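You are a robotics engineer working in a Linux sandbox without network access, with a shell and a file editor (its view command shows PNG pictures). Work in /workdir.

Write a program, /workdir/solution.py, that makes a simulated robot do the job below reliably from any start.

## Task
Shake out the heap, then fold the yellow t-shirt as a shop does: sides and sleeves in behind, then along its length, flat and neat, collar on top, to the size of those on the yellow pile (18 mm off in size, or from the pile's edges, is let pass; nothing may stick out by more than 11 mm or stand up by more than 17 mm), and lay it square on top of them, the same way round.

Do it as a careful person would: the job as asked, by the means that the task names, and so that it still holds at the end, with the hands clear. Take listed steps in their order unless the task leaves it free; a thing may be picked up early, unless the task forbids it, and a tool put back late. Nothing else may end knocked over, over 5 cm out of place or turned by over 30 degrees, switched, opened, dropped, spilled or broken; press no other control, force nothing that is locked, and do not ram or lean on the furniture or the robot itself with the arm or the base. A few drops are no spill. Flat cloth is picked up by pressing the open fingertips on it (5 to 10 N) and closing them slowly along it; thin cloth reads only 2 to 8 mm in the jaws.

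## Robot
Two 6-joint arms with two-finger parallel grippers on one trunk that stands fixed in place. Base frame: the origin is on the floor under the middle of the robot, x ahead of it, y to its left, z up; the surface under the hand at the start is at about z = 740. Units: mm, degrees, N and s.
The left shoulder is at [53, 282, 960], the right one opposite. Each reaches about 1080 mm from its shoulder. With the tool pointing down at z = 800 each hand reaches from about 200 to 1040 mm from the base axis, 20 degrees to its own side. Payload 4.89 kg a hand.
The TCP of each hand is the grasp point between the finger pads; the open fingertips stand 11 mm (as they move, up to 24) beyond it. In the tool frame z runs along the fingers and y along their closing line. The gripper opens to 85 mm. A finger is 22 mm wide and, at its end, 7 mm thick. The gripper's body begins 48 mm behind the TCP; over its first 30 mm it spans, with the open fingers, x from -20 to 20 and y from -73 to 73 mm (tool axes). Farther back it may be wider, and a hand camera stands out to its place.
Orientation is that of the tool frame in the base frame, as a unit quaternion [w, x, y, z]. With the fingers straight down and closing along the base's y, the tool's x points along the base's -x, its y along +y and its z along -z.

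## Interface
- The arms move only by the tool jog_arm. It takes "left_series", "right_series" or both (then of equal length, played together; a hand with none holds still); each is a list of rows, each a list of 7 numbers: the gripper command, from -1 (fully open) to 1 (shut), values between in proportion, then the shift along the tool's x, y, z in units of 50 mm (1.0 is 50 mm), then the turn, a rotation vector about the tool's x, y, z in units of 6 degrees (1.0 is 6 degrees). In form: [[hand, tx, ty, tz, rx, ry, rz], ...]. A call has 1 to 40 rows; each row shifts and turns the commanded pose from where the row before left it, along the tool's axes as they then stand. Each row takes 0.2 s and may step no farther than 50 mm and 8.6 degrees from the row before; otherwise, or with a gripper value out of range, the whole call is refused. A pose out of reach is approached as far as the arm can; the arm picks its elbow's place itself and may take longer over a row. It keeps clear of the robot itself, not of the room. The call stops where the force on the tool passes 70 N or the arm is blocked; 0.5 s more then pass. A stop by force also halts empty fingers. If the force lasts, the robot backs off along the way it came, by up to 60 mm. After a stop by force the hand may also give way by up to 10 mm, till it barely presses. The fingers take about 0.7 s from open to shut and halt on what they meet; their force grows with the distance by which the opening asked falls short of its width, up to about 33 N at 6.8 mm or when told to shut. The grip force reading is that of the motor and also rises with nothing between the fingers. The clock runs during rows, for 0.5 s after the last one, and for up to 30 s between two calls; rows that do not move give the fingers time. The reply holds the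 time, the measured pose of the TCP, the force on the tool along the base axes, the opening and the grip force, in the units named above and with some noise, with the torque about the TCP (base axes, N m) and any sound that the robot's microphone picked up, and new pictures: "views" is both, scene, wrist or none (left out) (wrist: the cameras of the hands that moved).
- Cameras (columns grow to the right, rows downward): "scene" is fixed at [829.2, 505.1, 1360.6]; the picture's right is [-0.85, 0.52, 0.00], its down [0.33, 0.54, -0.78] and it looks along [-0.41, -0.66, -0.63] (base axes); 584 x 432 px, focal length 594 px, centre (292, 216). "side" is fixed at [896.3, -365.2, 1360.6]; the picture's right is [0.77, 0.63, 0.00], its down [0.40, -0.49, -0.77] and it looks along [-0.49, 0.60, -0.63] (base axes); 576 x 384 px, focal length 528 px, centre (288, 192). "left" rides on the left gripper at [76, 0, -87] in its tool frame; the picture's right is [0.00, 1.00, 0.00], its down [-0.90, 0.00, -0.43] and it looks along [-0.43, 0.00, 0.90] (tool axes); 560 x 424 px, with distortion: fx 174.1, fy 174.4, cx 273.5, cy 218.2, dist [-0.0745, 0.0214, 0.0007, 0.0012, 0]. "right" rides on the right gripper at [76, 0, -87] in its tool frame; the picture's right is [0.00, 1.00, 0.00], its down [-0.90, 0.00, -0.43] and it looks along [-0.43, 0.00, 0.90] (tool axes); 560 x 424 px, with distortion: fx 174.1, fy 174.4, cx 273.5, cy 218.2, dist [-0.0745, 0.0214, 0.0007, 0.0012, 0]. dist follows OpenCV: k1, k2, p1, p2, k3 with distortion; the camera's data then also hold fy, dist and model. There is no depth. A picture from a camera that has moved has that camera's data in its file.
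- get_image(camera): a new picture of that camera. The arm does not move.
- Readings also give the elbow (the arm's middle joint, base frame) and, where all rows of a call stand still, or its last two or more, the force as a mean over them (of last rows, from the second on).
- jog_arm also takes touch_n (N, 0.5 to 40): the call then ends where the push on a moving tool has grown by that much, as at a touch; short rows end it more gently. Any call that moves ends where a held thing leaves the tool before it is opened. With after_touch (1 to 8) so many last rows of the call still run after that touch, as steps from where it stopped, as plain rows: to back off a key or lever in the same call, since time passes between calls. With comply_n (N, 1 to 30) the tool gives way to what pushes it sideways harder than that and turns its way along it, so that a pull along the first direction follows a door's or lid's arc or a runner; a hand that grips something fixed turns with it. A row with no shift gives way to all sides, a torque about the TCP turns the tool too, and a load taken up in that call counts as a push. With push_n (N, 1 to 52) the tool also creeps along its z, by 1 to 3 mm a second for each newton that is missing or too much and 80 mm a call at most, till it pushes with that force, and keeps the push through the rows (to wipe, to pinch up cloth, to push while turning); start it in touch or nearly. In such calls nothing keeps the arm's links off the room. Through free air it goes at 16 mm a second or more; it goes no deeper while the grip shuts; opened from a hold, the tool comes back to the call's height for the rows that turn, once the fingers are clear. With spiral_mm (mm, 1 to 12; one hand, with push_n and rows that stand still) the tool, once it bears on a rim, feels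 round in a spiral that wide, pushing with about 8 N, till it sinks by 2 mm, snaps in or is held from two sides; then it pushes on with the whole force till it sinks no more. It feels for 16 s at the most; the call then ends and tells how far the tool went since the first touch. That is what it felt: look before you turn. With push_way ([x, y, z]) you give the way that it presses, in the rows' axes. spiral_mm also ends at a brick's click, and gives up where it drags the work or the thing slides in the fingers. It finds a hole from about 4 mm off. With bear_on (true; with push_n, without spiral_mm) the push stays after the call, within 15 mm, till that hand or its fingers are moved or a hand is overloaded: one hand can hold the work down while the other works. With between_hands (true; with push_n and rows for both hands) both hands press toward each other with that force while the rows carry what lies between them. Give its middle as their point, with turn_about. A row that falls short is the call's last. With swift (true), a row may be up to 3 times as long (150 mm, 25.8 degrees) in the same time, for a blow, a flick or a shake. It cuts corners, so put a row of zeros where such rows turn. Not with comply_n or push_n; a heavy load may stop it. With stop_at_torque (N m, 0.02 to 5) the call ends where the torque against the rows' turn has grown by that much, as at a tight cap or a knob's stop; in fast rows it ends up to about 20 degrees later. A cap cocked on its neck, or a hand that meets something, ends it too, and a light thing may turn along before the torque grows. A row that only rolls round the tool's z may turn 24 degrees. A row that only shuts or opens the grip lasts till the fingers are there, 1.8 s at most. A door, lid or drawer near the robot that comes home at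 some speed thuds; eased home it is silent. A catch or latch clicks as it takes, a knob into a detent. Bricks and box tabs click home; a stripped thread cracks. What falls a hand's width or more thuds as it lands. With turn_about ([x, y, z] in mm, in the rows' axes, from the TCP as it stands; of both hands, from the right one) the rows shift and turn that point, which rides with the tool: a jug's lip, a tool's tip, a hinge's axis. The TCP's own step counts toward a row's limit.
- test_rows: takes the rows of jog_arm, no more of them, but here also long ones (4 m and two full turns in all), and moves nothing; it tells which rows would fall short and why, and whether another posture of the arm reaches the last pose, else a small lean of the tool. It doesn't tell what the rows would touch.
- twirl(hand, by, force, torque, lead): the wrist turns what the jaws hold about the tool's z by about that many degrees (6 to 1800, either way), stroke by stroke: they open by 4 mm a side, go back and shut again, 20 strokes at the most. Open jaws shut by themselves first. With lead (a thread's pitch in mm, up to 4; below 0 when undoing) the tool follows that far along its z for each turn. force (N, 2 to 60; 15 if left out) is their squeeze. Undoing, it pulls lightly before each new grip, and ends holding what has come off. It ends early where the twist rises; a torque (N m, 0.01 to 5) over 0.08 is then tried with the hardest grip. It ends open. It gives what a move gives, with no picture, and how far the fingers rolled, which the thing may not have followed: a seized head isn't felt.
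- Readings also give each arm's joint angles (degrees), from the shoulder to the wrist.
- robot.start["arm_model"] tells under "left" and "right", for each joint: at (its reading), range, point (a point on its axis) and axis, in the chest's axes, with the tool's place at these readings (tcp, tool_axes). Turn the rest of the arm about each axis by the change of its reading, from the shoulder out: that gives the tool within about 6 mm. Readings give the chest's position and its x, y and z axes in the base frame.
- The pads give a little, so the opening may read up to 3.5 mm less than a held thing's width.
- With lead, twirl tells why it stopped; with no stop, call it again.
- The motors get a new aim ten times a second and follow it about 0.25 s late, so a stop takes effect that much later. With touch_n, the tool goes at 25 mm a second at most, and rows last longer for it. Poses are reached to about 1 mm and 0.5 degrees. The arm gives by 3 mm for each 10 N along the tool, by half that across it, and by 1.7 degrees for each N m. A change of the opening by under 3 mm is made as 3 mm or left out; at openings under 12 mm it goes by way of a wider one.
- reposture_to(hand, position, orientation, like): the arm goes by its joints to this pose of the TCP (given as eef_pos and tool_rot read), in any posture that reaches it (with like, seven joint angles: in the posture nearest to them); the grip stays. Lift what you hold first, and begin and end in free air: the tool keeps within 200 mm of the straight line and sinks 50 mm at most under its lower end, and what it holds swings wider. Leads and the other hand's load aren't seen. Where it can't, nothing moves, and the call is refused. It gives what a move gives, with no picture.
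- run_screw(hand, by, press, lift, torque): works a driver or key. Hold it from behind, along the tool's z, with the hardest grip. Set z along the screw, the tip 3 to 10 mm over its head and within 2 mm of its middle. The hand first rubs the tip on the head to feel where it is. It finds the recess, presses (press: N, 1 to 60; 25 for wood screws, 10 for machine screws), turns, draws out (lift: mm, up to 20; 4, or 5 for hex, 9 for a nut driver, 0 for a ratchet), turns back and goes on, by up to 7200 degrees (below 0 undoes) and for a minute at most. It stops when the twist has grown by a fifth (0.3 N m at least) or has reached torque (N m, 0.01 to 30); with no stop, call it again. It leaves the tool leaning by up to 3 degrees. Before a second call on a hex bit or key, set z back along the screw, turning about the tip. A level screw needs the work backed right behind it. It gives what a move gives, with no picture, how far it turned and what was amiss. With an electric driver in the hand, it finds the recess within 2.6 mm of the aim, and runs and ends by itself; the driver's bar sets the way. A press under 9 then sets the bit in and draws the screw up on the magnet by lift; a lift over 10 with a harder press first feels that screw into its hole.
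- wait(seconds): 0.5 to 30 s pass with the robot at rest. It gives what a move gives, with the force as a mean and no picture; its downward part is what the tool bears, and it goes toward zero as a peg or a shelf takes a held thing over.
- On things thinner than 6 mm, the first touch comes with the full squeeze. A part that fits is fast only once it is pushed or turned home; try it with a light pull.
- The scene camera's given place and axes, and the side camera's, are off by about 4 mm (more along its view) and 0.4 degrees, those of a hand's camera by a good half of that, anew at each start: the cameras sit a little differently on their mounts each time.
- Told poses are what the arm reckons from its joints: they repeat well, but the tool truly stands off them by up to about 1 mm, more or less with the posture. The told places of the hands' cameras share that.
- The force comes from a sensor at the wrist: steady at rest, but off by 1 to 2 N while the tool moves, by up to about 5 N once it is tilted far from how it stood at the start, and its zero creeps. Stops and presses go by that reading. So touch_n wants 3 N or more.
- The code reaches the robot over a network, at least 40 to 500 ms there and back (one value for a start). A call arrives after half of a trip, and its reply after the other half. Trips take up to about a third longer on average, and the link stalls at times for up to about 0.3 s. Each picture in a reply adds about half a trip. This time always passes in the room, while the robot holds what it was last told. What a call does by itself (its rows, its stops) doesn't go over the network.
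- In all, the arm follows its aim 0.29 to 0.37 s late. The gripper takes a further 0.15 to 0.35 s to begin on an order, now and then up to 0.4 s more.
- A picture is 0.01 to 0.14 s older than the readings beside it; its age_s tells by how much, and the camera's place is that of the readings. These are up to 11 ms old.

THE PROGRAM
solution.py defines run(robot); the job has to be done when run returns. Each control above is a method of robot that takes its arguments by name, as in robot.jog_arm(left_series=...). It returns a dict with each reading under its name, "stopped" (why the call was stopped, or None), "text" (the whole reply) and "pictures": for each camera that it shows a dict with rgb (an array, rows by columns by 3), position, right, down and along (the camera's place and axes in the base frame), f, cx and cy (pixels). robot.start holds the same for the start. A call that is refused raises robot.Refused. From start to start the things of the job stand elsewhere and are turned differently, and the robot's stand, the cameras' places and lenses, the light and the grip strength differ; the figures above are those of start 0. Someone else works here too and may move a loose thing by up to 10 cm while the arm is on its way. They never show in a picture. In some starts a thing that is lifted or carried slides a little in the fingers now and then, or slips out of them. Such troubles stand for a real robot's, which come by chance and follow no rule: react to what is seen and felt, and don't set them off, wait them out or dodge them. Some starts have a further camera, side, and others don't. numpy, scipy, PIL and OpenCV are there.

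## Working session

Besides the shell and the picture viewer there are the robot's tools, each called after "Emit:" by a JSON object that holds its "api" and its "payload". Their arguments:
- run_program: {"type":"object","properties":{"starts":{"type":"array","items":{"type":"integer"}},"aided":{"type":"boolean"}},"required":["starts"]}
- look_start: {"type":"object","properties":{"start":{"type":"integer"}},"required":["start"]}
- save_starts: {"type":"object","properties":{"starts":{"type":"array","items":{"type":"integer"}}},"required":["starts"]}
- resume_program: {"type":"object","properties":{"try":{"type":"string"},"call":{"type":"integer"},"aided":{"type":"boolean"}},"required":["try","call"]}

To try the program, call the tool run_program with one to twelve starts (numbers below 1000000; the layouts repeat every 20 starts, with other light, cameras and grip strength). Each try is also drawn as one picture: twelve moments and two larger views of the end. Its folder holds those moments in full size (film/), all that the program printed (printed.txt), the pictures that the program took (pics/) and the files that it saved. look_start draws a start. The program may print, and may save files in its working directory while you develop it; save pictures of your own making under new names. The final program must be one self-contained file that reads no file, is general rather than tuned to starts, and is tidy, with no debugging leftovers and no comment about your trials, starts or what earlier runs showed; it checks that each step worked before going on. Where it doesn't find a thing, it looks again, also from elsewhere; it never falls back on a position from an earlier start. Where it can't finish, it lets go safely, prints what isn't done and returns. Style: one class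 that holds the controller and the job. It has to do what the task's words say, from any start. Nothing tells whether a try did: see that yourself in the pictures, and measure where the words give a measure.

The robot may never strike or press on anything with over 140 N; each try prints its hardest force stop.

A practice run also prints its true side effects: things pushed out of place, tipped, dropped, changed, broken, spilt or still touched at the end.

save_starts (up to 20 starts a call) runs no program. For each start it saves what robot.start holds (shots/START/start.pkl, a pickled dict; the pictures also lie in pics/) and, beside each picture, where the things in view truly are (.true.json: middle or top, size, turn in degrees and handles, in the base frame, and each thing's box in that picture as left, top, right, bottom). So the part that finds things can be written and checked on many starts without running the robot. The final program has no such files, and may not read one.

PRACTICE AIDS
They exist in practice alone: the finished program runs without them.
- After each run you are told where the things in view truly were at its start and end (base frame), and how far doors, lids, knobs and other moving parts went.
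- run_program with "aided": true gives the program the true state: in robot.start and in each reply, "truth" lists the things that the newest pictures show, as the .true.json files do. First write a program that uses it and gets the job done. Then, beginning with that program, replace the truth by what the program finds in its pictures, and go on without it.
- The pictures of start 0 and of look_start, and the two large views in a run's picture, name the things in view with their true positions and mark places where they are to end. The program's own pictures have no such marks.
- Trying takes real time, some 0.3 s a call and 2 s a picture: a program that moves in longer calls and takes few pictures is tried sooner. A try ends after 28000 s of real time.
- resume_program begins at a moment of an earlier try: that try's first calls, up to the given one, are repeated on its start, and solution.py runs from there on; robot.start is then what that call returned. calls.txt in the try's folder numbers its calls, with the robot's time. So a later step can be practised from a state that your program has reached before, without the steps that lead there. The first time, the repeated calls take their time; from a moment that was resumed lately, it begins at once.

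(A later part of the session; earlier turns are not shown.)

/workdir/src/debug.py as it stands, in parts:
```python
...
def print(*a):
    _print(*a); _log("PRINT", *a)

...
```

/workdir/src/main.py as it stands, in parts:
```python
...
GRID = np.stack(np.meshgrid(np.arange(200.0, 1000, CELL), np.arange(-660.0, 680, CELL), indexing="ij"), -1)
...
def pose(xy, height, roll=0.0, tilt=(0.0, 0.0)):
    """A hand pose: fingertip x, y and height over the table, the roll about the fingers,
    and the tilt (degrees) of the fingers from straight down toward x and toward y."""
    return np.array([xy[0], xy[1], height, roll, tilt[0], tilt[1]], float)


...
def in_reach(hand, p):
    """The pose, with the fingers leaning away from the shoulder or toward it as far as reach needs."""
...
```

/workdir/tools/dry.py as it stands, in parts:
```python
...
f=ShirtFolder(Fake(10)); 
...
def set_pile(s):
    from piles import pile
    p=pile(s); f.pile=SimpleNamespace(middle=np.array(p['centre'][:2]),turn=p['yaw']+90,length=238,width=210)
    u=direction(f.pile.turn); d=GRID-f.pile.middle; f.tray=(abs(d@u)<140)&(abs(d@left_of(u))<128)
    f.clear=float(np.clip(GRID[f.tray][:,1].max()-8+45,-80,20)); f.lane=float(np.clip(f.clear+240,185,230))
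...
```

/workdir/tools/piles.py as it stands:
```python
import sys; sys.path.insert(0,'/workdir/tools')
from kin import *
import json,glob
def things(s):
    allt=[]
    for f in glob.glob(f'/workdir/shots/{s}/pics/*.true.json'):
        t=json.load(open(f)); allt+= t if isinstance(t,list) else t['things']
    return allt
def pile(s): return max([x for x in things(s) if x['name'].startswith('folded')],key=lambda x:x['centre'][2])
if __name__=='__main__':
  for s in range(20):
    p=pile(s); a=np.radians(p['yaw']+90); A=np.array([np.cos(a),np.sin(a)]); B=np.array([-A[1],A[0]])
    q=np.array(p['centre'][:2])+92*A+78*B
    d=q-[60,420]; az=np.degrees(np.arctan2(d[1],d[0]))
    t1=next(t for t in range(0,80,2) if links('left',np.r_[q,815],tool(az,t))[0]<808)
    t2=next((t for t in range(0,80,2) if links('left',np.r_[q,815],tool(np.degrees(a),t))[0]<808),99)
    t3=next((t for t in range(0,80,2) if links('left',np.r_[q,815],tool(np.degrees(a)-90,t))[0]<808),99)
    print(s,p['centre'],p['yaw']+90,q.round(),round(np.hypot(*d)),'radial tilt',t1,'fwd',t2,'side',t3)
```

```bash
cd /workdir && python tools/brief.py $(ls runs | grep ^025_ | tail -6) 2>&1 | cut -c1-200 | head -220
```

```text
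## 025_start66

  variant 3 drag 25
  13 c6   o0.17 fit0.24 dn   36 FAR p6.7/85.1
  36 c13  o0.33 p85.1/3.2 p4.0/2.9
  92 c27  o0.67 fit0.65 dn   69 TRAIL t p2.4/6.7
 127 c35  o0.88 fit0.84 UP  102 L467/447/456 W328/298 sl-2 slv3.6/7.1 [-s cs] t p4.0/3.2
 155 c42  o0.98 fit0.98 dn   96 L471/468/467 W344/336 sl2 slv6.7/8.3 [cs cs] READY fold_side
 156 c43  o0.98 p3.5/2.4
  ARCH tilt 50 lean 0 room 203 fold_side
 174 c48  o0.76 p2.4/3.5
  ARCH tilt 50 lean 0 room 68 fold_length
 192 c53  folded top 30
  SIDES width-pile -13 [[-2.0, 2.0, -0.0, -2.0, -7.0], [-1.0, -1.0, 2.0, 5.0, 1.0]] slack 1.3 p5.6/6.4
  ARCH tilt 18 lean 0 room 36 stack
 222 c63  folded top 49
  PACKET L 235 W 199 out 2 pile 234 207 p7.7/7.7
  PRINT The shirt lies folded on the pile.
DONE t=262 top 34
END t=262  top 34
## 025_start67

  variant 3 drag 0
  13 c6   o0.17 fit0.27 dn -144 FAR p6.0/85.2
  36 c13  o0.3 p85.2/3.2 p4.8/2.8
  94 c28  o0.6 fit0.71 dn  -12 TRAIL t p3.2/4.0
 132 c36  o0.94 fit0.97 dn  -90 L473/481/475 W348/339 sl2 slv7.1/4.6 [cs cs] t p3.2/4.8
 160 c44  o0.98 fit0.98 UP  -90 L484/481/474 W348/341 sl3 slv7.6/7.3 [cs cs] t p4.8/4.8
 189 c52  o0.98 fit0.98 dn  -96 L481/486/486 W350/344 sl0 slv7.6/7.7 [cs -s] READY fold_side
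 192 c53  o0.98 p2.5/2.8
  ARCH tilt 50 lean 0 room 40 fold_side
 210 c58  o0.76 p4.5/2.5
  ARCH tilt 50 lean 0 room 95 fold_length
 227 c63  folded top 29
  SIDES width-pile -11 [[-4.0, 1.0, 2.0, 6.0, 3.0], [-2.0, -0.0, 2.0, 1.0, 3.0]] slack 1.5 p6.5/3.2
  ARCH tilt 30 lean 0 room 29 stack
 256 c73  folded top 44
  PACKET L 228 W 210 out 2 pile 238 210 p8.5/8.0
  PRINT The shirt lies folded on the pile.
DONE t=299 top 37
END t=299  top 37
## 025_start71

  variant 3 drag 25
  13 c6   o0.17 fit0.27 dn -144 FAR p6.3/85.1
  36 c13  o0.31 p85.1/4.3 p3.6/4.3
  88 c27  o0.69 fit0.71 dn   90 TRAIL t p5.9/3.3
 123 c34  o0.92 fit0.98 UP  -90 L463/462/465 W344/344 sl-1 slv7.0/3.6 [cs cs] t p2.3/4.0
 148 c41  o0.98 fit1.00 dn  -87 L469/472/476 W346/352 sl-1 slv7.4/7.1 [cs cs] READY fold_side
 150 c42  o0.98 p2.3/3.6
  ARCH tilt 50 lean 0 room 39 fold_side
 167 c47  o0.75 p5.6/2.6
  ARCH tilt 50 lean 0 room 87 fold_length
 184 c52  folded top 27
  SIDES width-pile -14 [[-3.0, 2.0, 1.0, 2.0, -3.0], [2.0, -0.0, -2.0, -2.0, -3.0]] slack 1.2 p5.3/5.0
  ARCH tilt 30 lean 10 room 32 stack
 213 c62  folded top 42
  PACKET L 238 W 203 out 3 pile 237 212 p7.6/6.9
  PRINT The shirt lies folded on the pile.
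DONE t=253 top 38
END t=253  top 38
## 025_start73

  variant 1 drag 25
  14 c6   o0.17 fit0.26 dn -144 FAR p7.7/85.1
  42 c13  o0.28 p85.1/5.9 p4.0/5.3
 102 c27  o0.42 fit0.50 dn  -45 TRAIL t p5.3/6.8
 141 c35  o0.77 fit0.72 UP -117 L450/435/363 W311/287 sl-4 slv4.8/4.4 [-s cs] t T p4.0/7.3
 179 c44  o0.73 fit0.88 dn    0 L387/425/344 W351/338 sl26 slv0.1/10.3 [cs cs] t p7.3/8.4
 213 c52  o0.82 fit0.93 UP  -87 L397/433/449 W345/341 sl-16 slv12.5/0.0 [cs -s] t p3.5/4.4
 243 c60  o0.95 fit0.98 dn  -90 L465/472/468 W348/344 sl1 slv8.6/4.9 [cs cs] T p4.0/5.9
 283 c69  o0.76 fit0.91 dn    0 L345/383/409 W348/346 sl-15 slv8.3/0.6 [cs cs] t p3.5/4.0
 316 c77  o0.92 fit0.98 UP  -87 L471/463/453 W335/345 sl3 slv5.2/7.5 [cs cs] t p4.0/4.0
 345 c85  o0.94 fit0.97 dn  -90 L464/468/468 W340/344 sl1 slv7.8/5.7 [cs cs] READY fold_side
 347 c86  o0.94 p3.3/4.0
  ARCH tilt 50 lean 0 room 40 fold_side
 366 c91  o0.72 p5.9/4.8
  ARCH tilt 50 lean 0 room 41 fold_length
 385 c96  folded top 37
  SIDES width-pile -1 [[0.0, 1.0, -1.0, -5.0, -7.0], [1.0, 1.0, -2.0, -8.0, -10.0]] slack 2.6 p!37.6/38.5
 400 c100 folded top 36
  SIDES width-pile 0 [[-0.0, -0.0, 0.0, -1.0, -5.0], [-2.0, 2.0, -0.0, -5.0, -11.0]] slack 2.7 p5.3/4.0
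  ARCH tilt 55 lean 0 room 24
  STOP c103 stopped in row 20 (right hand): the arm was blocked (forearm on something outside); the commanded pose is now the measured one [] [0.0, 2.9, 2.4] [0.8, -1.3, 1.
  PRINT Setback: a move ended early (stopped in row 20 (right hand): the arm was blocked (forearm on something outside); the commanded pose is now the measured one). let_go
 418 c105 o0.28 fit0.41 dn  -93 FAR p7.9/85.1
 447 c112 o0.27 p85.1/4.4 p5.3/4.4
 504 c126 o0.74 fit0.89 dn    0 L385/366/338 W346/352 sl12 slv1.4/7.3 [cs cs] t p4.4/7.3
  PRINT CAP dev cap
END t=522  top 521
## 025_start74

  variant 3 drag 0
  12 c6   o0.17 fit0.26 dn -144 FAR p7.1/85.3
  35 c13  o0.31 p85.3/4.1 p5.6/4.1
  91 c28  o0.67 fit0.66 dn    9 TRAIL t p4.3/3.6
 121 c35  o0.91 fit0.93 UP  -87 L473/457/452 W332/331 sl1 slv6.5/3.5 [cs cs] t p5.2/4.3
 149 c43  o0.94 fit0.96 dn  -90 L463/455/457 W339/342 sl1 slv7.4/6.9 [cs cs] T p4.8/5.2
 184 c52  o0.74 fit0.89 dn    0 L353/351/355 W348/344 sl-1 slv4.5/3.5 [cs cs] t p4.3/4.1
 214 c60  o0.92 fit0.96 dn  -87 L447/458/463 W344/343 sl-4 slv7.9/2.9 [cs cs] t p3.6/5.2
 239 c67  o0.95 fit0.98 UP  -90 L470/472/468 W344/343 sl-1 slv6.5/6.2 [cs cs] t p4.1/5.2
 266 c75  o0.95 fit0.94 dn  -90 L476/472/469 W330/332 sl5 slv6.8/7.1 [cs cs] T p4.8/5.2
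 301 c84  o0.73 fit0.89 dn    0 L350/351/352 W348/346 sl-1 slv4.1/3.4 [cs cs] t p3.6/3.2
 331 c92  o0.93 fit0.98 dn  -90 L462/469/474 W342/340 sl-1 slv7.4/3.0 [cs cs] t p4.1/4.3
 356 c99  o0.96 fit0.97 UP  -93 L475/472/467 W338/342 sl1 slv7.5/7.2 [cs cs] t p3.6/5.2
 383 c107 o0.97 fit0.97 dn  -93 L472/476/481 W343/342 sl-0 slv7.1/6.5 [cs cs] READY fold_side
 385 c108 o0.97 p4.3/4.3
  ARCH tilt 50 lean 0 room 39 fold_side
 403 c113 o0.74 p5.2/2.8
  ARCH tilt 50 lean 0 room 44 fold_length
 420 c118 folded top 31
  SIDES width-pile -15 [[6.0, -1.0, -5.0, -3.0, -3.0], [-1.0, -0.0, 1.0, -1.0, -5.0]] slack 2.8 p!37.9/37.2
 434 c122 folded top 31
  SIDES width-pile -16 [[2.0, -0.0, -2.0, 3.0, 4.0], [1.0, -0.0, -1.0, -6.0, -9.0]] slack 2.9
  PRINT Setback: there is no room for the next move. let_go
 438 c124 o0.52 fit0.55 dn   87 FAR p3.2/85.3
 463 c131 o0.34 p84.8/4.3 p4.3/4.3
 513 c145 o0.44 fit0.48 dn   81 TRAIL t
  PRINT CAP dev cap
END t=520  top -7
## 025_start76

  variant 2 drag 0
  14 c6   o0.17 fit0.24 dn   33 FAR p7.6/85.3
  40 c13  o0.22 p85.3/6.4 p3.6/6.4
 100 c28  o0.38 fit0.44 UP   42 TRAIL t p6.4/7.6
 138 c37  o0.6 fit0.75 dn  -72 [c- cs] t T FAR p3.6/85.3
 164 c44  o0.42 p85.3/2.4 p5.6/2.0
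 222 c59  o0.53 fit0.56 dn   54 TRAIL t p3.2/4.8
 260 c68  o0.88 fit0.95 dn -165 L465/446/440 W337/340 sl1 slv5.5/3.3 [cs c-] t T FAR p3.6/85.3
 286 c75  o0.44 p85.3/3.6 p2.8/3.6
 341 c89  o0.67 fit0.63 dn  -69 TRAIL t p3.6/4.3
 380 c96  o0.92 fit0.97 dn  -90 L466/466/472 W342/332 sl1 slv7.4/3.8 [cs cs] t p3.2/4.1
 407 c103 o0.95 fit0.97 UP  -87 L471/467/471 W338/340 sl1 slv7.5/5.0 [cs cs] t p3.6/3.2
 435 c111 o0.96 fit0.97 dn  -90 L476/473/472 W334/338 sl2 slv7.4/7.6 [cs cs] READY fold_side
 437 c112 o0.96 p2.8/3.2
  ARCH tilt 50 lean 0 room 39 fold_side
 456 c117 o0.72 p2.8/2.4
  ARCH tilt 50 lean 0 room 70 fold_length
 475 c122 folded top 33
  SIDES width-pile -11 [[-4.0, 0.0, 4.0, 1.0, -3.0], [1.0, 1.0, -2.0, -1.0, -3.0]] slack 3.2 p4.3/3.6
  ARCH tilt 43 lean 10 room 28 stack
 506 c132 folded top 40
  PACKET L 234 W 199 out 4 pile 235 208 p9.9/7.1
  PRINT CAP dev cap
END t=522  top 289
```

```bash
cd /workdir && cat tools/fake.py | head -60; cat tools/tops.py; cat tools/seq.py; grep -n "turn_over\|pinch" runs/025_start60/log.txt | sed -n 1,40p | cut -c1-220
```

```text
"""Kinematic stand-in for the robot: checks rows, reach and joint limits, draws a given outline."""
import sys,pickle; sys.path.insert(0,'/workdir/tools'); sys.path.insert(0,'/workdir/src')
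import numpy as np, kin
from scipy.spatial.transform import Rotation as Rot
class Fake:
    class Refused(Exception): pass
    def __init__(s,start=0,verbose=True):
        s.start=pickle.load(open(f'/workdir/shots/{start}/start.pkl','rb')); s.st=dict(s.start); s.t=0; s.verbose=verbose
        s.q={h:np.array(s.start[h+'_joint angles'])[kin.IDX] for h in ('left','right')}
    def jog_arm(s,**k):
        for h in ('left','right'):
            rows=k.get(h+'_series')
            if rows is None: continue
            assert 1<=len(rows)<=40
            p=np.array(s.st[h+'_eef_pos'],float); w,x,y,z=s.st[h+'_tool_rot']; R=Rot.from_quat([x,y,z,w]).as_matrix(); m=3 if k.get('swift') else 1
            worst=0;jump=0
            for r in rows:
                r=np.array(r,float); assert abs(r[0])<=1 and np.linalg.norm(r[1:4])<=m and np.linalg.norm(r[4:])*6<=8.6*m,r
                p=p+R@r[1:4]*50; R=R@Rot.from_rotvec(r[4:]*6,degrees=True).as_matrix()
                q,e=kin.ik(h,p,R,s.q[h]); worst=max(worst,e); jump=max(jump,abs(q-s.q[h]).max()); s.q[h]=q
            if worst>2 or jump>25*m: print('  !!',h,'ik err %.0f jump %.0f'%(worst,jump),p.round(),s.q[h].round())
            x,y,z,w=Rot.from_matrix(R).as_quat(); s.st[h+'_eef_pos']=p.tolist(); s.st[h+'_tool_rot']=[w,x,y,z]
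            s.st[h+'_width']=max(6,(1-rows[-1][0])*42.5); n=len(rows)
        s.t+=n*0.2+1.0; s.st['t']=s.t; s.st['stopped']=None
        return dict(s.st)
"""usage: tops.py out cols px run:pic ...   stitched top-down views of chosen looks"""
import sys; sys.path.insert(0,'/workdir/tools')
from seq import *
out,cols,px=sys.argv[1],int(sys.argv[2]),int(sys.argv[3]); B=dict(x0=310,x1=930,y0=-140,y1=520); ims=[]
for a in sys.argv[4:]:
    if a.startswith('B='): v=[float(x) for x in a[2:].split(',')]; B=dict(x0=v[0],x1=v[1],y0=v[2],y1=v[3]); continue
    r,n=a.split(':'); l=f'runs/{r}/pics/{int(n):03d}_left.png'; im=top(l,l.replace('_left','_right'),px,B)
    cv2.putText(im,a,(3,14),0,0.45,(0,0,0),3); cv2.putText(im,a,(3,14),0,0.45,(255,255,255),1); ims.append(im)
H=max(i.shape[0] for i in ims); ims=[np.pad(i,((0,H-i.shape[0]),(0,px-i.shape[1]),(0,0))) if i.shape[1]<=px else i[:,:px] for i in ims]
while len(ims)%cols: ims.append(ims[0]*0)
cv2.imwrite(out,np.vstack([np.hstack(ims[i:i+cols]) for i in range(0,len(ims),cols)]))
"""usage: seq.py out tile_px first last run...  : one row per run of the top-down two-hand views"""
import sys,glob,os; sys.path.insert(0,'/workdir/tools')
from geo import *
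def top(l,r,px,B):
    B=dict(B,res=(B['y1']-B['y0'])/px)
    cl,cr=load(l),load(r); a,b=ortho(cl,z=746,**B),ortho(cr,z=746,**B)
    mid=int((B['y1']-(cl['position'][1]+cr['position'][1])/2)/B['res']); b[:,:mid]=a[:,:mid]
    return b[:,:,::-1].copy()
def pairs(run):
    return [(l,l.replace('_left','_right')) for l in sorted(glob.glob(f'{run}/pics/*_left.png')) if os.path.exists(l.replace('_left','_right'))][2:]
if __name__=='__main__':
    out,px,first,last=sys.argv[1],int(sys.argv[2]),int(sys.argv[3]),int(sys.argv[4])
    B=dict(x0=310,x1=930,y0=-140,y1=520); rows=[]
    for run in sys.argv[5:]:
        ims=[]
        for l,r in pairs('runs/'+run)[first:last or None]:
            im=top(l,r,px,B); t=run.split('start')[1]+':'+os.path.basename(l)[:3]
            cv2.putText(im,t,(3,14),0,0.45,(0,0,0),3); cv2.putText(im,t,(3,14),0,0.45,(255,255,255),1); ims.append(im)
        if ims: rows.append(np.hstack(ims))
    W=max(r.shape[1] for r in rows)
    cv2.imwrite(out,np.vstack([np.pad(r,((0,2),(0,W-r.shape[1]),(0,0))) for r in rows]))
6:[t=21 c8] < pinch True w 6.7 85.1 aim [392.0, 169.0, 6.0] [519.0, -300.0, 299.0] 
8:[t=48 c15] < pinch True w 85.1 3.6 aim [559.0, 440.0, 300.0] [548.0, 13.0, 4.0] 
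9:[t=69 c21] < pinch True w 4.8 3.6 aim [470.0, 108.0, 3.0] [889.0, -40.0, 30.0] 
14:[t=93 c28] > turn_over [[621.0, 246.0], [786.0, 445.0]] 
15:[t=107 c30] < pinch True w 7.6 5.6 aim [775.0, 428.0, 5.0] [645.0, 246.0, 3.0] 
24:[t=138 c39] < pinch True w 3.1 85.1 aim [816.0, -83.0, 3.0] [519.0, -300.0, 300.0] 
26:[t=163 c46] < pinch True w 85.1 3.6 aim [560.0, 439.0, 299.0] [337.0, 140.0, 3.0] 
27:[t=183 c52] < pinch True w 6.7 3.6 aim [485.0, 128.0, 7.0] [892.0, -36.0, 30.0] 
32:[t=208 c59] > turn_over [[542.0, 124.0], [786.0, -82.0]] 
33:[t=222 c61] < pinch True w 3.9 5.3 aim [563.0, 127.0, 3.0] [780.0, -59.0, 3.0] 
40:[t=245 c68] > turn_over [[795.0, 395.0], [450.0, 401.0]] {'scoop': True}
41:[t=245 c68] > turn_over [[885.0, 74.0], [561.0, -38.0]] {'scoop': True}
42:[t=256 c70] < pinch True w 3.9 4.8 aim [558.0, -4.0, 3.0] [867.0, 107.0, 5.0] 
50:[t=290 c78] < pinch True w 3.6 3.1 aim [863.0, 270.0, 2.0] [415.0, 266.0, 6.0] 
57:[t=310 c85] > turn_over [[436.0, 34.0], [777.0, -72.0]] {'scoop': True}
58:[t=320 c87] < pinch True w 5.3 3.1 aim [457.0, 65.0, 2.0] [776.0, -32.0, 4.0] 
65:[t=341 c93] > turn_over [[480.0, 422.0], [382.0, 62.0]] {'scoop': True}
66:[t=348 c95] < pinch True w 2.8 3.1 aim [512.0, 401.0, 2.0] [419.0, 60.0, 4.0] 
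73:[t=367 c100] > turn_over [[792.0, 420.0], [899.0, 60.0]] {'scoop': True}
75:[t=383 c102] < pinch True w 4.5 2.8 aim [393.0, 73.0, 2.0] [877.0, 61.0, 4.0] 
82:[t=404 c109] > turn_over [[436.0, 28.0], [779.0, -66.0]] {'scoop': True}
83:[t=413 c111] < pinch True w 3.6 4.5 aim [455.0, 61.0, 2.0] [774.0, -27.0, 4.0] 
90:[t=434 c117] > turn_over [[494.0, 389.0], [385.0, 49.0]] {'scoop': True}
91:[t=442 c119] < pinch True w 3.1 3.1 aim [525.0, 370.0, 3.0] [422.0, 45.0, 4.0] 
99:[t=477 c127] < pinch True w 3.1 5.9 aim [429.0, 104.0, 2.0] [866.0, 61.0, 4.0] 
106:[t=498 c134] > turn_over [[444.0, 22.0], [794.0, -72.0]] {'scoop': True}
107:[t=507 c136] < pinch True w 4.5 4.8 aim [465.0, 53.0, 3.0] [790.0, -38.0, 6.0] 
```

```bash
cd /workdir && cat > tmp/q1.py <<'E'
import sys; sys.path.insert(0,'/workdir/tools')
from dry import *
from piles import pile
for s in range(20):
    set_pile(s); print(s, round(GRID[f.tray][:,1].max()-8), f.clear, end=' | ')
print()
for y in (300,350,400,450,500):
    for x in (500,548):
        p=pose((x,y),0,0,(-10,-9)); q=in_reach('right',p); print((x,y),q[4:].round(),end='  ')
    print()
print('far sleeve')
for y in (-20,20,60,100,150):
    for x in (850,880):
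        p=pose((x,y),0,90,(-10,0)); q=in_reach('right',p); print((x,y),q[4:].round(),end='  ')
    print()
E
python tmp/q1.py 2>&1 | tail -14; grep -h "fold_length" -A4 runs/025_start{61,62,64,65,67,71,73,74,76}/log.txt | grep "< pinch" | cut -c1-150
```

```text
0 -174 -80.0 | 1 -128 -80.0 | 2 -54 -9.0 | 3 -134 -80.0 | 4 -278 -80.0 | 5 -148 -80.0 | 6 -158 -80.0 | 7 -154 -80.0 | 8 -198 -80.0 | 9 -174 -80.0 | 10 -174 -80.0 | 11 -184 -80.0 | 12 -206 -80.0 | 13 -62 -17.0 | 14 -46 -1.0 | 15 -166 -80.0 | 16 -242 -80.0 | 17 -132 -80.0 | 18 -96 -51.0 | 19 -180 -80.0 | 
(500, 300) [-10.  -9.]  (548, 300) [-7. -5.]  
(500, 350) [-6. -2.]  (548, 350) [-3.  2.]  
(500, 400) [-2.  6.]  (548, 400) [ 1. 10.]  
(500, 450) [ 2. 15.]  (548, 450) [ 6. 20.]  
(500, 500) [ 7. 26.]  (548, 500) [12. 32.]  
far sleeve
(850, -20) [-7.  2.]  (880, -20) [-2.  4.]  
(850, 20) [-3.  4.]  (880, 20) [1. 6.]  
(850, 60) [-0.  6.]  (880, 60) [5. 9.]  
(850, 100) [3. 9.]  (880, 100) [ 8. 12.]  
(850, 150) [ 8. 13.]  (880, 150) [13. 16.]  
[t=378 c106] < pinch True w 6.4 3.6 aim [690.0, 372.0, 4.0] [555.0, 379.0, 7.0] 
[t=382 c106] < pinch False w 38.0 38.4 aim [699.0, 457.0, 124.0] [569.0, 468.0, 128.0] 
[t=428 c118] < pinch False w 38.4 38.4 aim [707.0, 418.0, 124.0] [577.0, 435.0, 129.0] 
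[t=466 c116] < pinch True w 6.0 3.6 aim [692.0, 399.0, 4.0] [563.0, 400.0, 8.0] 
[t=234 c65] < pinch True w 6.5 3.2 aim [712.0, 391.0, 5.0] [570.0, 410.0, 8.0] 
[t=191 c54] < pinch True w 5.3 5.0 aim [668.0, 373.0, 4.0] [538.0, 375.0, 7.0] 
[t=396 c99] < pinch False w 37.6 38.5 aim [696.0, 476.0, 126.0] [564.0, 484.0, 131.0] 
[t=431 c121] < pinch False w 37.9 37.2 aim [704.0, 484.0, 127.0] [582.0, 498.0, 131.0] 
[t=482 c124] < pinch True w 4.3 3.6 aim [717.0, 399.0, 5.0] [588.0, 405.0, 7.0] 
```

```bash
cd /workdir && for s in 61 65 66 67 71; do echo "## $s"; grep -A8 "> stack" runs/025_start$s/log.txt | grep "< pinch\|< measure_packet" | cut -c1-170; grep "measure_pile" runs/025_start$s/log.txt | tail -1 | cut -c1-150;  done; python tools/final.py tmp/f.png 025_start61 025_start66 025_start67 025_start71 2>&1 | tail -12; grep "measure_flat" runs/025_start66/log.txt | tail -1
```

```text
## 61
[t=399 c114] < measure_packet {'middle': [622.0, 60.0], 'turn': 88.96, 'length': 240.8, 'width': 207.86} 
[t=409 c116] < pinch True w 10.0 7.5 aim [549.0, 140.0, 9.0] [699.0, 144.0, 9.0] 
[t=397 c113] < measure_pile {'middle': [463.0, -291.0], 'turn': -24.62, 'length': 237.97, 'width': 209.14} 
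## 65
[t=491 c124] < measure_packet {'middle': [625.0, 74.0], 'turn': 89.35, 'length': 238.49, 'width': 199.9} 
[t=502 c126] < pinch True w 7.1 7.1 aim [554.0, 160.0, 7.0] [698.0, 151.0, 7.0] 
[t=489 c123] < measure_pile {'middle': [534.0, -289.0], 'turn': 8.59, 'length': 236.72, 'width': 210.87} 
## 66
[t=222 c63] < measure_packet {'middle': [616.0, 252.0], 'turn': -84.61, 'length': 235.22, 'width': 198.99} 
[t=231 c65] < pinch True w 7.7 7.7 aim [697.0, 175.0, 8.0] [552.0, 165.0, 11.0] 
[t=219 c62] < measure_pile {'middle': [563.0, -321.0], 'turn': 21.8, 'length': 233.69, 'width': 207.3} 
## 67
[t=256 c73] < measure_packet {'middle': [624.0, 75.0], 'turn': 85.43, 'length': 228.4, 'width': 210.29} 
[t=267 c75] < pinch True w 8.5 8.0 aim [552.0, 156.0, 8.0] [707.0, 148.0, 9.0] 
[t=254 c72] < measure_pile {'middle': [488.0, -304.0], 'turn': -15.95, 'length': 238.27, 'width': 210.12} 
## 71
[t=213 c62] < measure_packet {'middle': [629.0, 34.0], 'turn': 79.32, 'length': 237.69, 'width': 203.43} 
[t=222 c64] < pinch True w 7.6 6.9 aim [572.0, 128.0, 9.0] [714.0, 104.0, 9.0] 
[t=211 c61] < measure_pile {'middle': [436.0, -339.0], 'turn': 14.81, 'length': 237.49, 'width': 211.57} 
025_start61 median 30 p90 37 p99 53 | top 38 corners [[-118, -93], [116, -92], [97, 111], [-114, 97]] neck [123.   4.]
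025_start66 median 21 p90 29 p99 54 | top 34 corners [[-118, 95], [-116, -100], [113, -97], [98, 104]] neck [117.   6.]
025_start67 median 30 p90 35 p99 54 | top 37 corners [[-119, -92], [107, -83], [92, 113], [-114, 104]] neck [107.  11.]
025_start71 median 26 p90 35 p99 45 | top 38 corners [[-100, 97], [-112, -91], [102, -123], [123, 83]] neck [126.  -6.]
[t=155 c42] < measure_flat {'collar': [609.0, 375.0], 'ahead': [0.07, -1.0], 'lengths': [471.0, 468.0, 467.0], 'widths': [344.0, 336.0], 'slant': 1.61, 'sleeves': [6660.0, 8264.0]} 
```

```bash
cd /workdir && ls runs/025_start71/pics | tr '\n' ' '; python tools/tops.py tmp/m.png 3 420 B=440,820,-160,440 025_start71:$(ls runs/025_start71/pics | grep left | tail -5 | head -1 | cut -c1-3) 025_start71:$(ls runs/025_start71/pics | grep left | tail -4 | head -1 | cut -c1-3) 025_start71:$(ls runs/025_start71/pics | grep left | tail -2 | head -1 | cut -c1-3); tail -12 runs/025_start71/log.txt | cut -c1-330
```

```text
000_left.json 000_left.png 000_right.json 000_right.png 000_scene.json 000_scene.png 000_side.json 000_side.png 001_left.json 001_left.png 001_right.json 001_right.png 002_right.json 002_right.png 003_right.json 003_right.png 005_right.json 005_right.png 006_right.json 006_right.png 007_left.json 007_left.png 007_right.json 007_right.png 018_left.json 018_left.png 018_right.json 018_right.png 027_left.json 027_left.png 039_left.json 039_left.png 039_right.json 039_right.png 050_left.json 050_left.png 050_right.json 050_right.png 060_left.json 060_left.png 060_right.json 060_right.png 061_left.json 061_left.png 061_right.json 061_right.png 068_left.json 068_left.png 068_right.json 068_right.png 075_left.json 075_left.png 075_right.json 075_right.png 081_left.json 081_left.png 081_right.json 081_right.png 083_right.json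 083_right.png 084_right.json 084_right.png 085_right.json 085_right.png 086_right.json 086_right.png 087_left.json 087_left.png 087_right.json 087_right.png 096_left.json 096_left.png 096_right.json 096_right.png 098_right.json 098_right.png 099_right.json 099_right.png 100_right.json 100_right.png 101_right.json 101_right.png    ARCH tilt 30 lean 10 room 32
[t=211 c61] < measure_pile {'middle': [436.0, -339.0], 'turn': 14.81, 'length': 237.49, 'width': 211.57} 
[t=211 c61] > stack [[620.0, 59.0], [-0.05, 1.0]] 
[t=213 c62] < look_at_folded {} {'own_corners': [[569.0, -54.0, 756.0], [655.0, -79.0, 757.0], [579.0, 16.0, 756.0], [661.0, 23.0, 755.0]], 'neck': [606.0, -83.0, 742.0], 'top_z': 782.0, 'lies_open': 0.28, 'corners': [[519.0, -58.0, 749.0], [709.0, -94.0, 747.0], [748.0, 129.0, 756.0], [549.0, 160.0, 764.0]]}
   PACKET L 238 W 203 out 3 pile 237 212
[t=213 c62] < measure_packet {'middle': [629.0, 34.0], 'turn': 79.32, 'length': 237.69, 'width': 203.43} 
[t=222 c64] < pinch True w 7.6 6.9 aim [572.0, 128.0, 9.0] [714.0, 104.0, 9.0] 
[t=253 c74] < fault_on_pile None {'own_corners': [[489.0, -268.0, 792.0], [527.0, -393.0, 796.0], [496.0, -310.0, 795.0], [470.0, -368.0, 801.0]], 'neck': [551.0, -307.0, 780.0], 'top_z': 823.0, 'lies_open': 0.28, 'corners': [[305.0, -275.0, 806.0], [349.0, -458.0, 801.0], [563.0, -426.0, 769.0], [522.0, -223.0, 791.0]]}
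PRINT The shirt lies folded on the pile.
DONE t=253 {'own_corners': [[489.0, -268.0, 792.0], [527.0, -393.0, 796.0], [496.0, -310.0, 795.0], [470.0, -368.0, 801.0]], 'neck': [551.0, -307.0, 780.0], 'top_z': 823.0, 'lies_open': 0.28, 'corners': [[305.0, -275.0, 806.0], [349.0, -458.0, 801.0], [563.0, -426.0, 769.0], [522.0, -223.0, 791.0]]}
END t=253 {'own_corners': [[489.0, -268.0, 792.0], [527.0, -393.0, 796.0], [496.0, -310.0, 795.0], [470.0, -368.0, 801.0]], 'neck': [551.0, -307.0, 780.0], 'top_z': 823.0, 'lies_open': 0.28, 'corners': [[305.0, -275.0, 806.0], [349.0, -458.0, 801.0], [563.0, -426.0, 769.0], [522.0, -223.0, 791.0]]}
PILE {'name': 'folded yellow t-shirt', 'centre': [429.0, -338.0, 775.0], 'size': [215.0, 244.0, 21.0], 'yaw': -73.0, 'tilt': 0, 'foot_top_z': [765.0, 785.0]}
```

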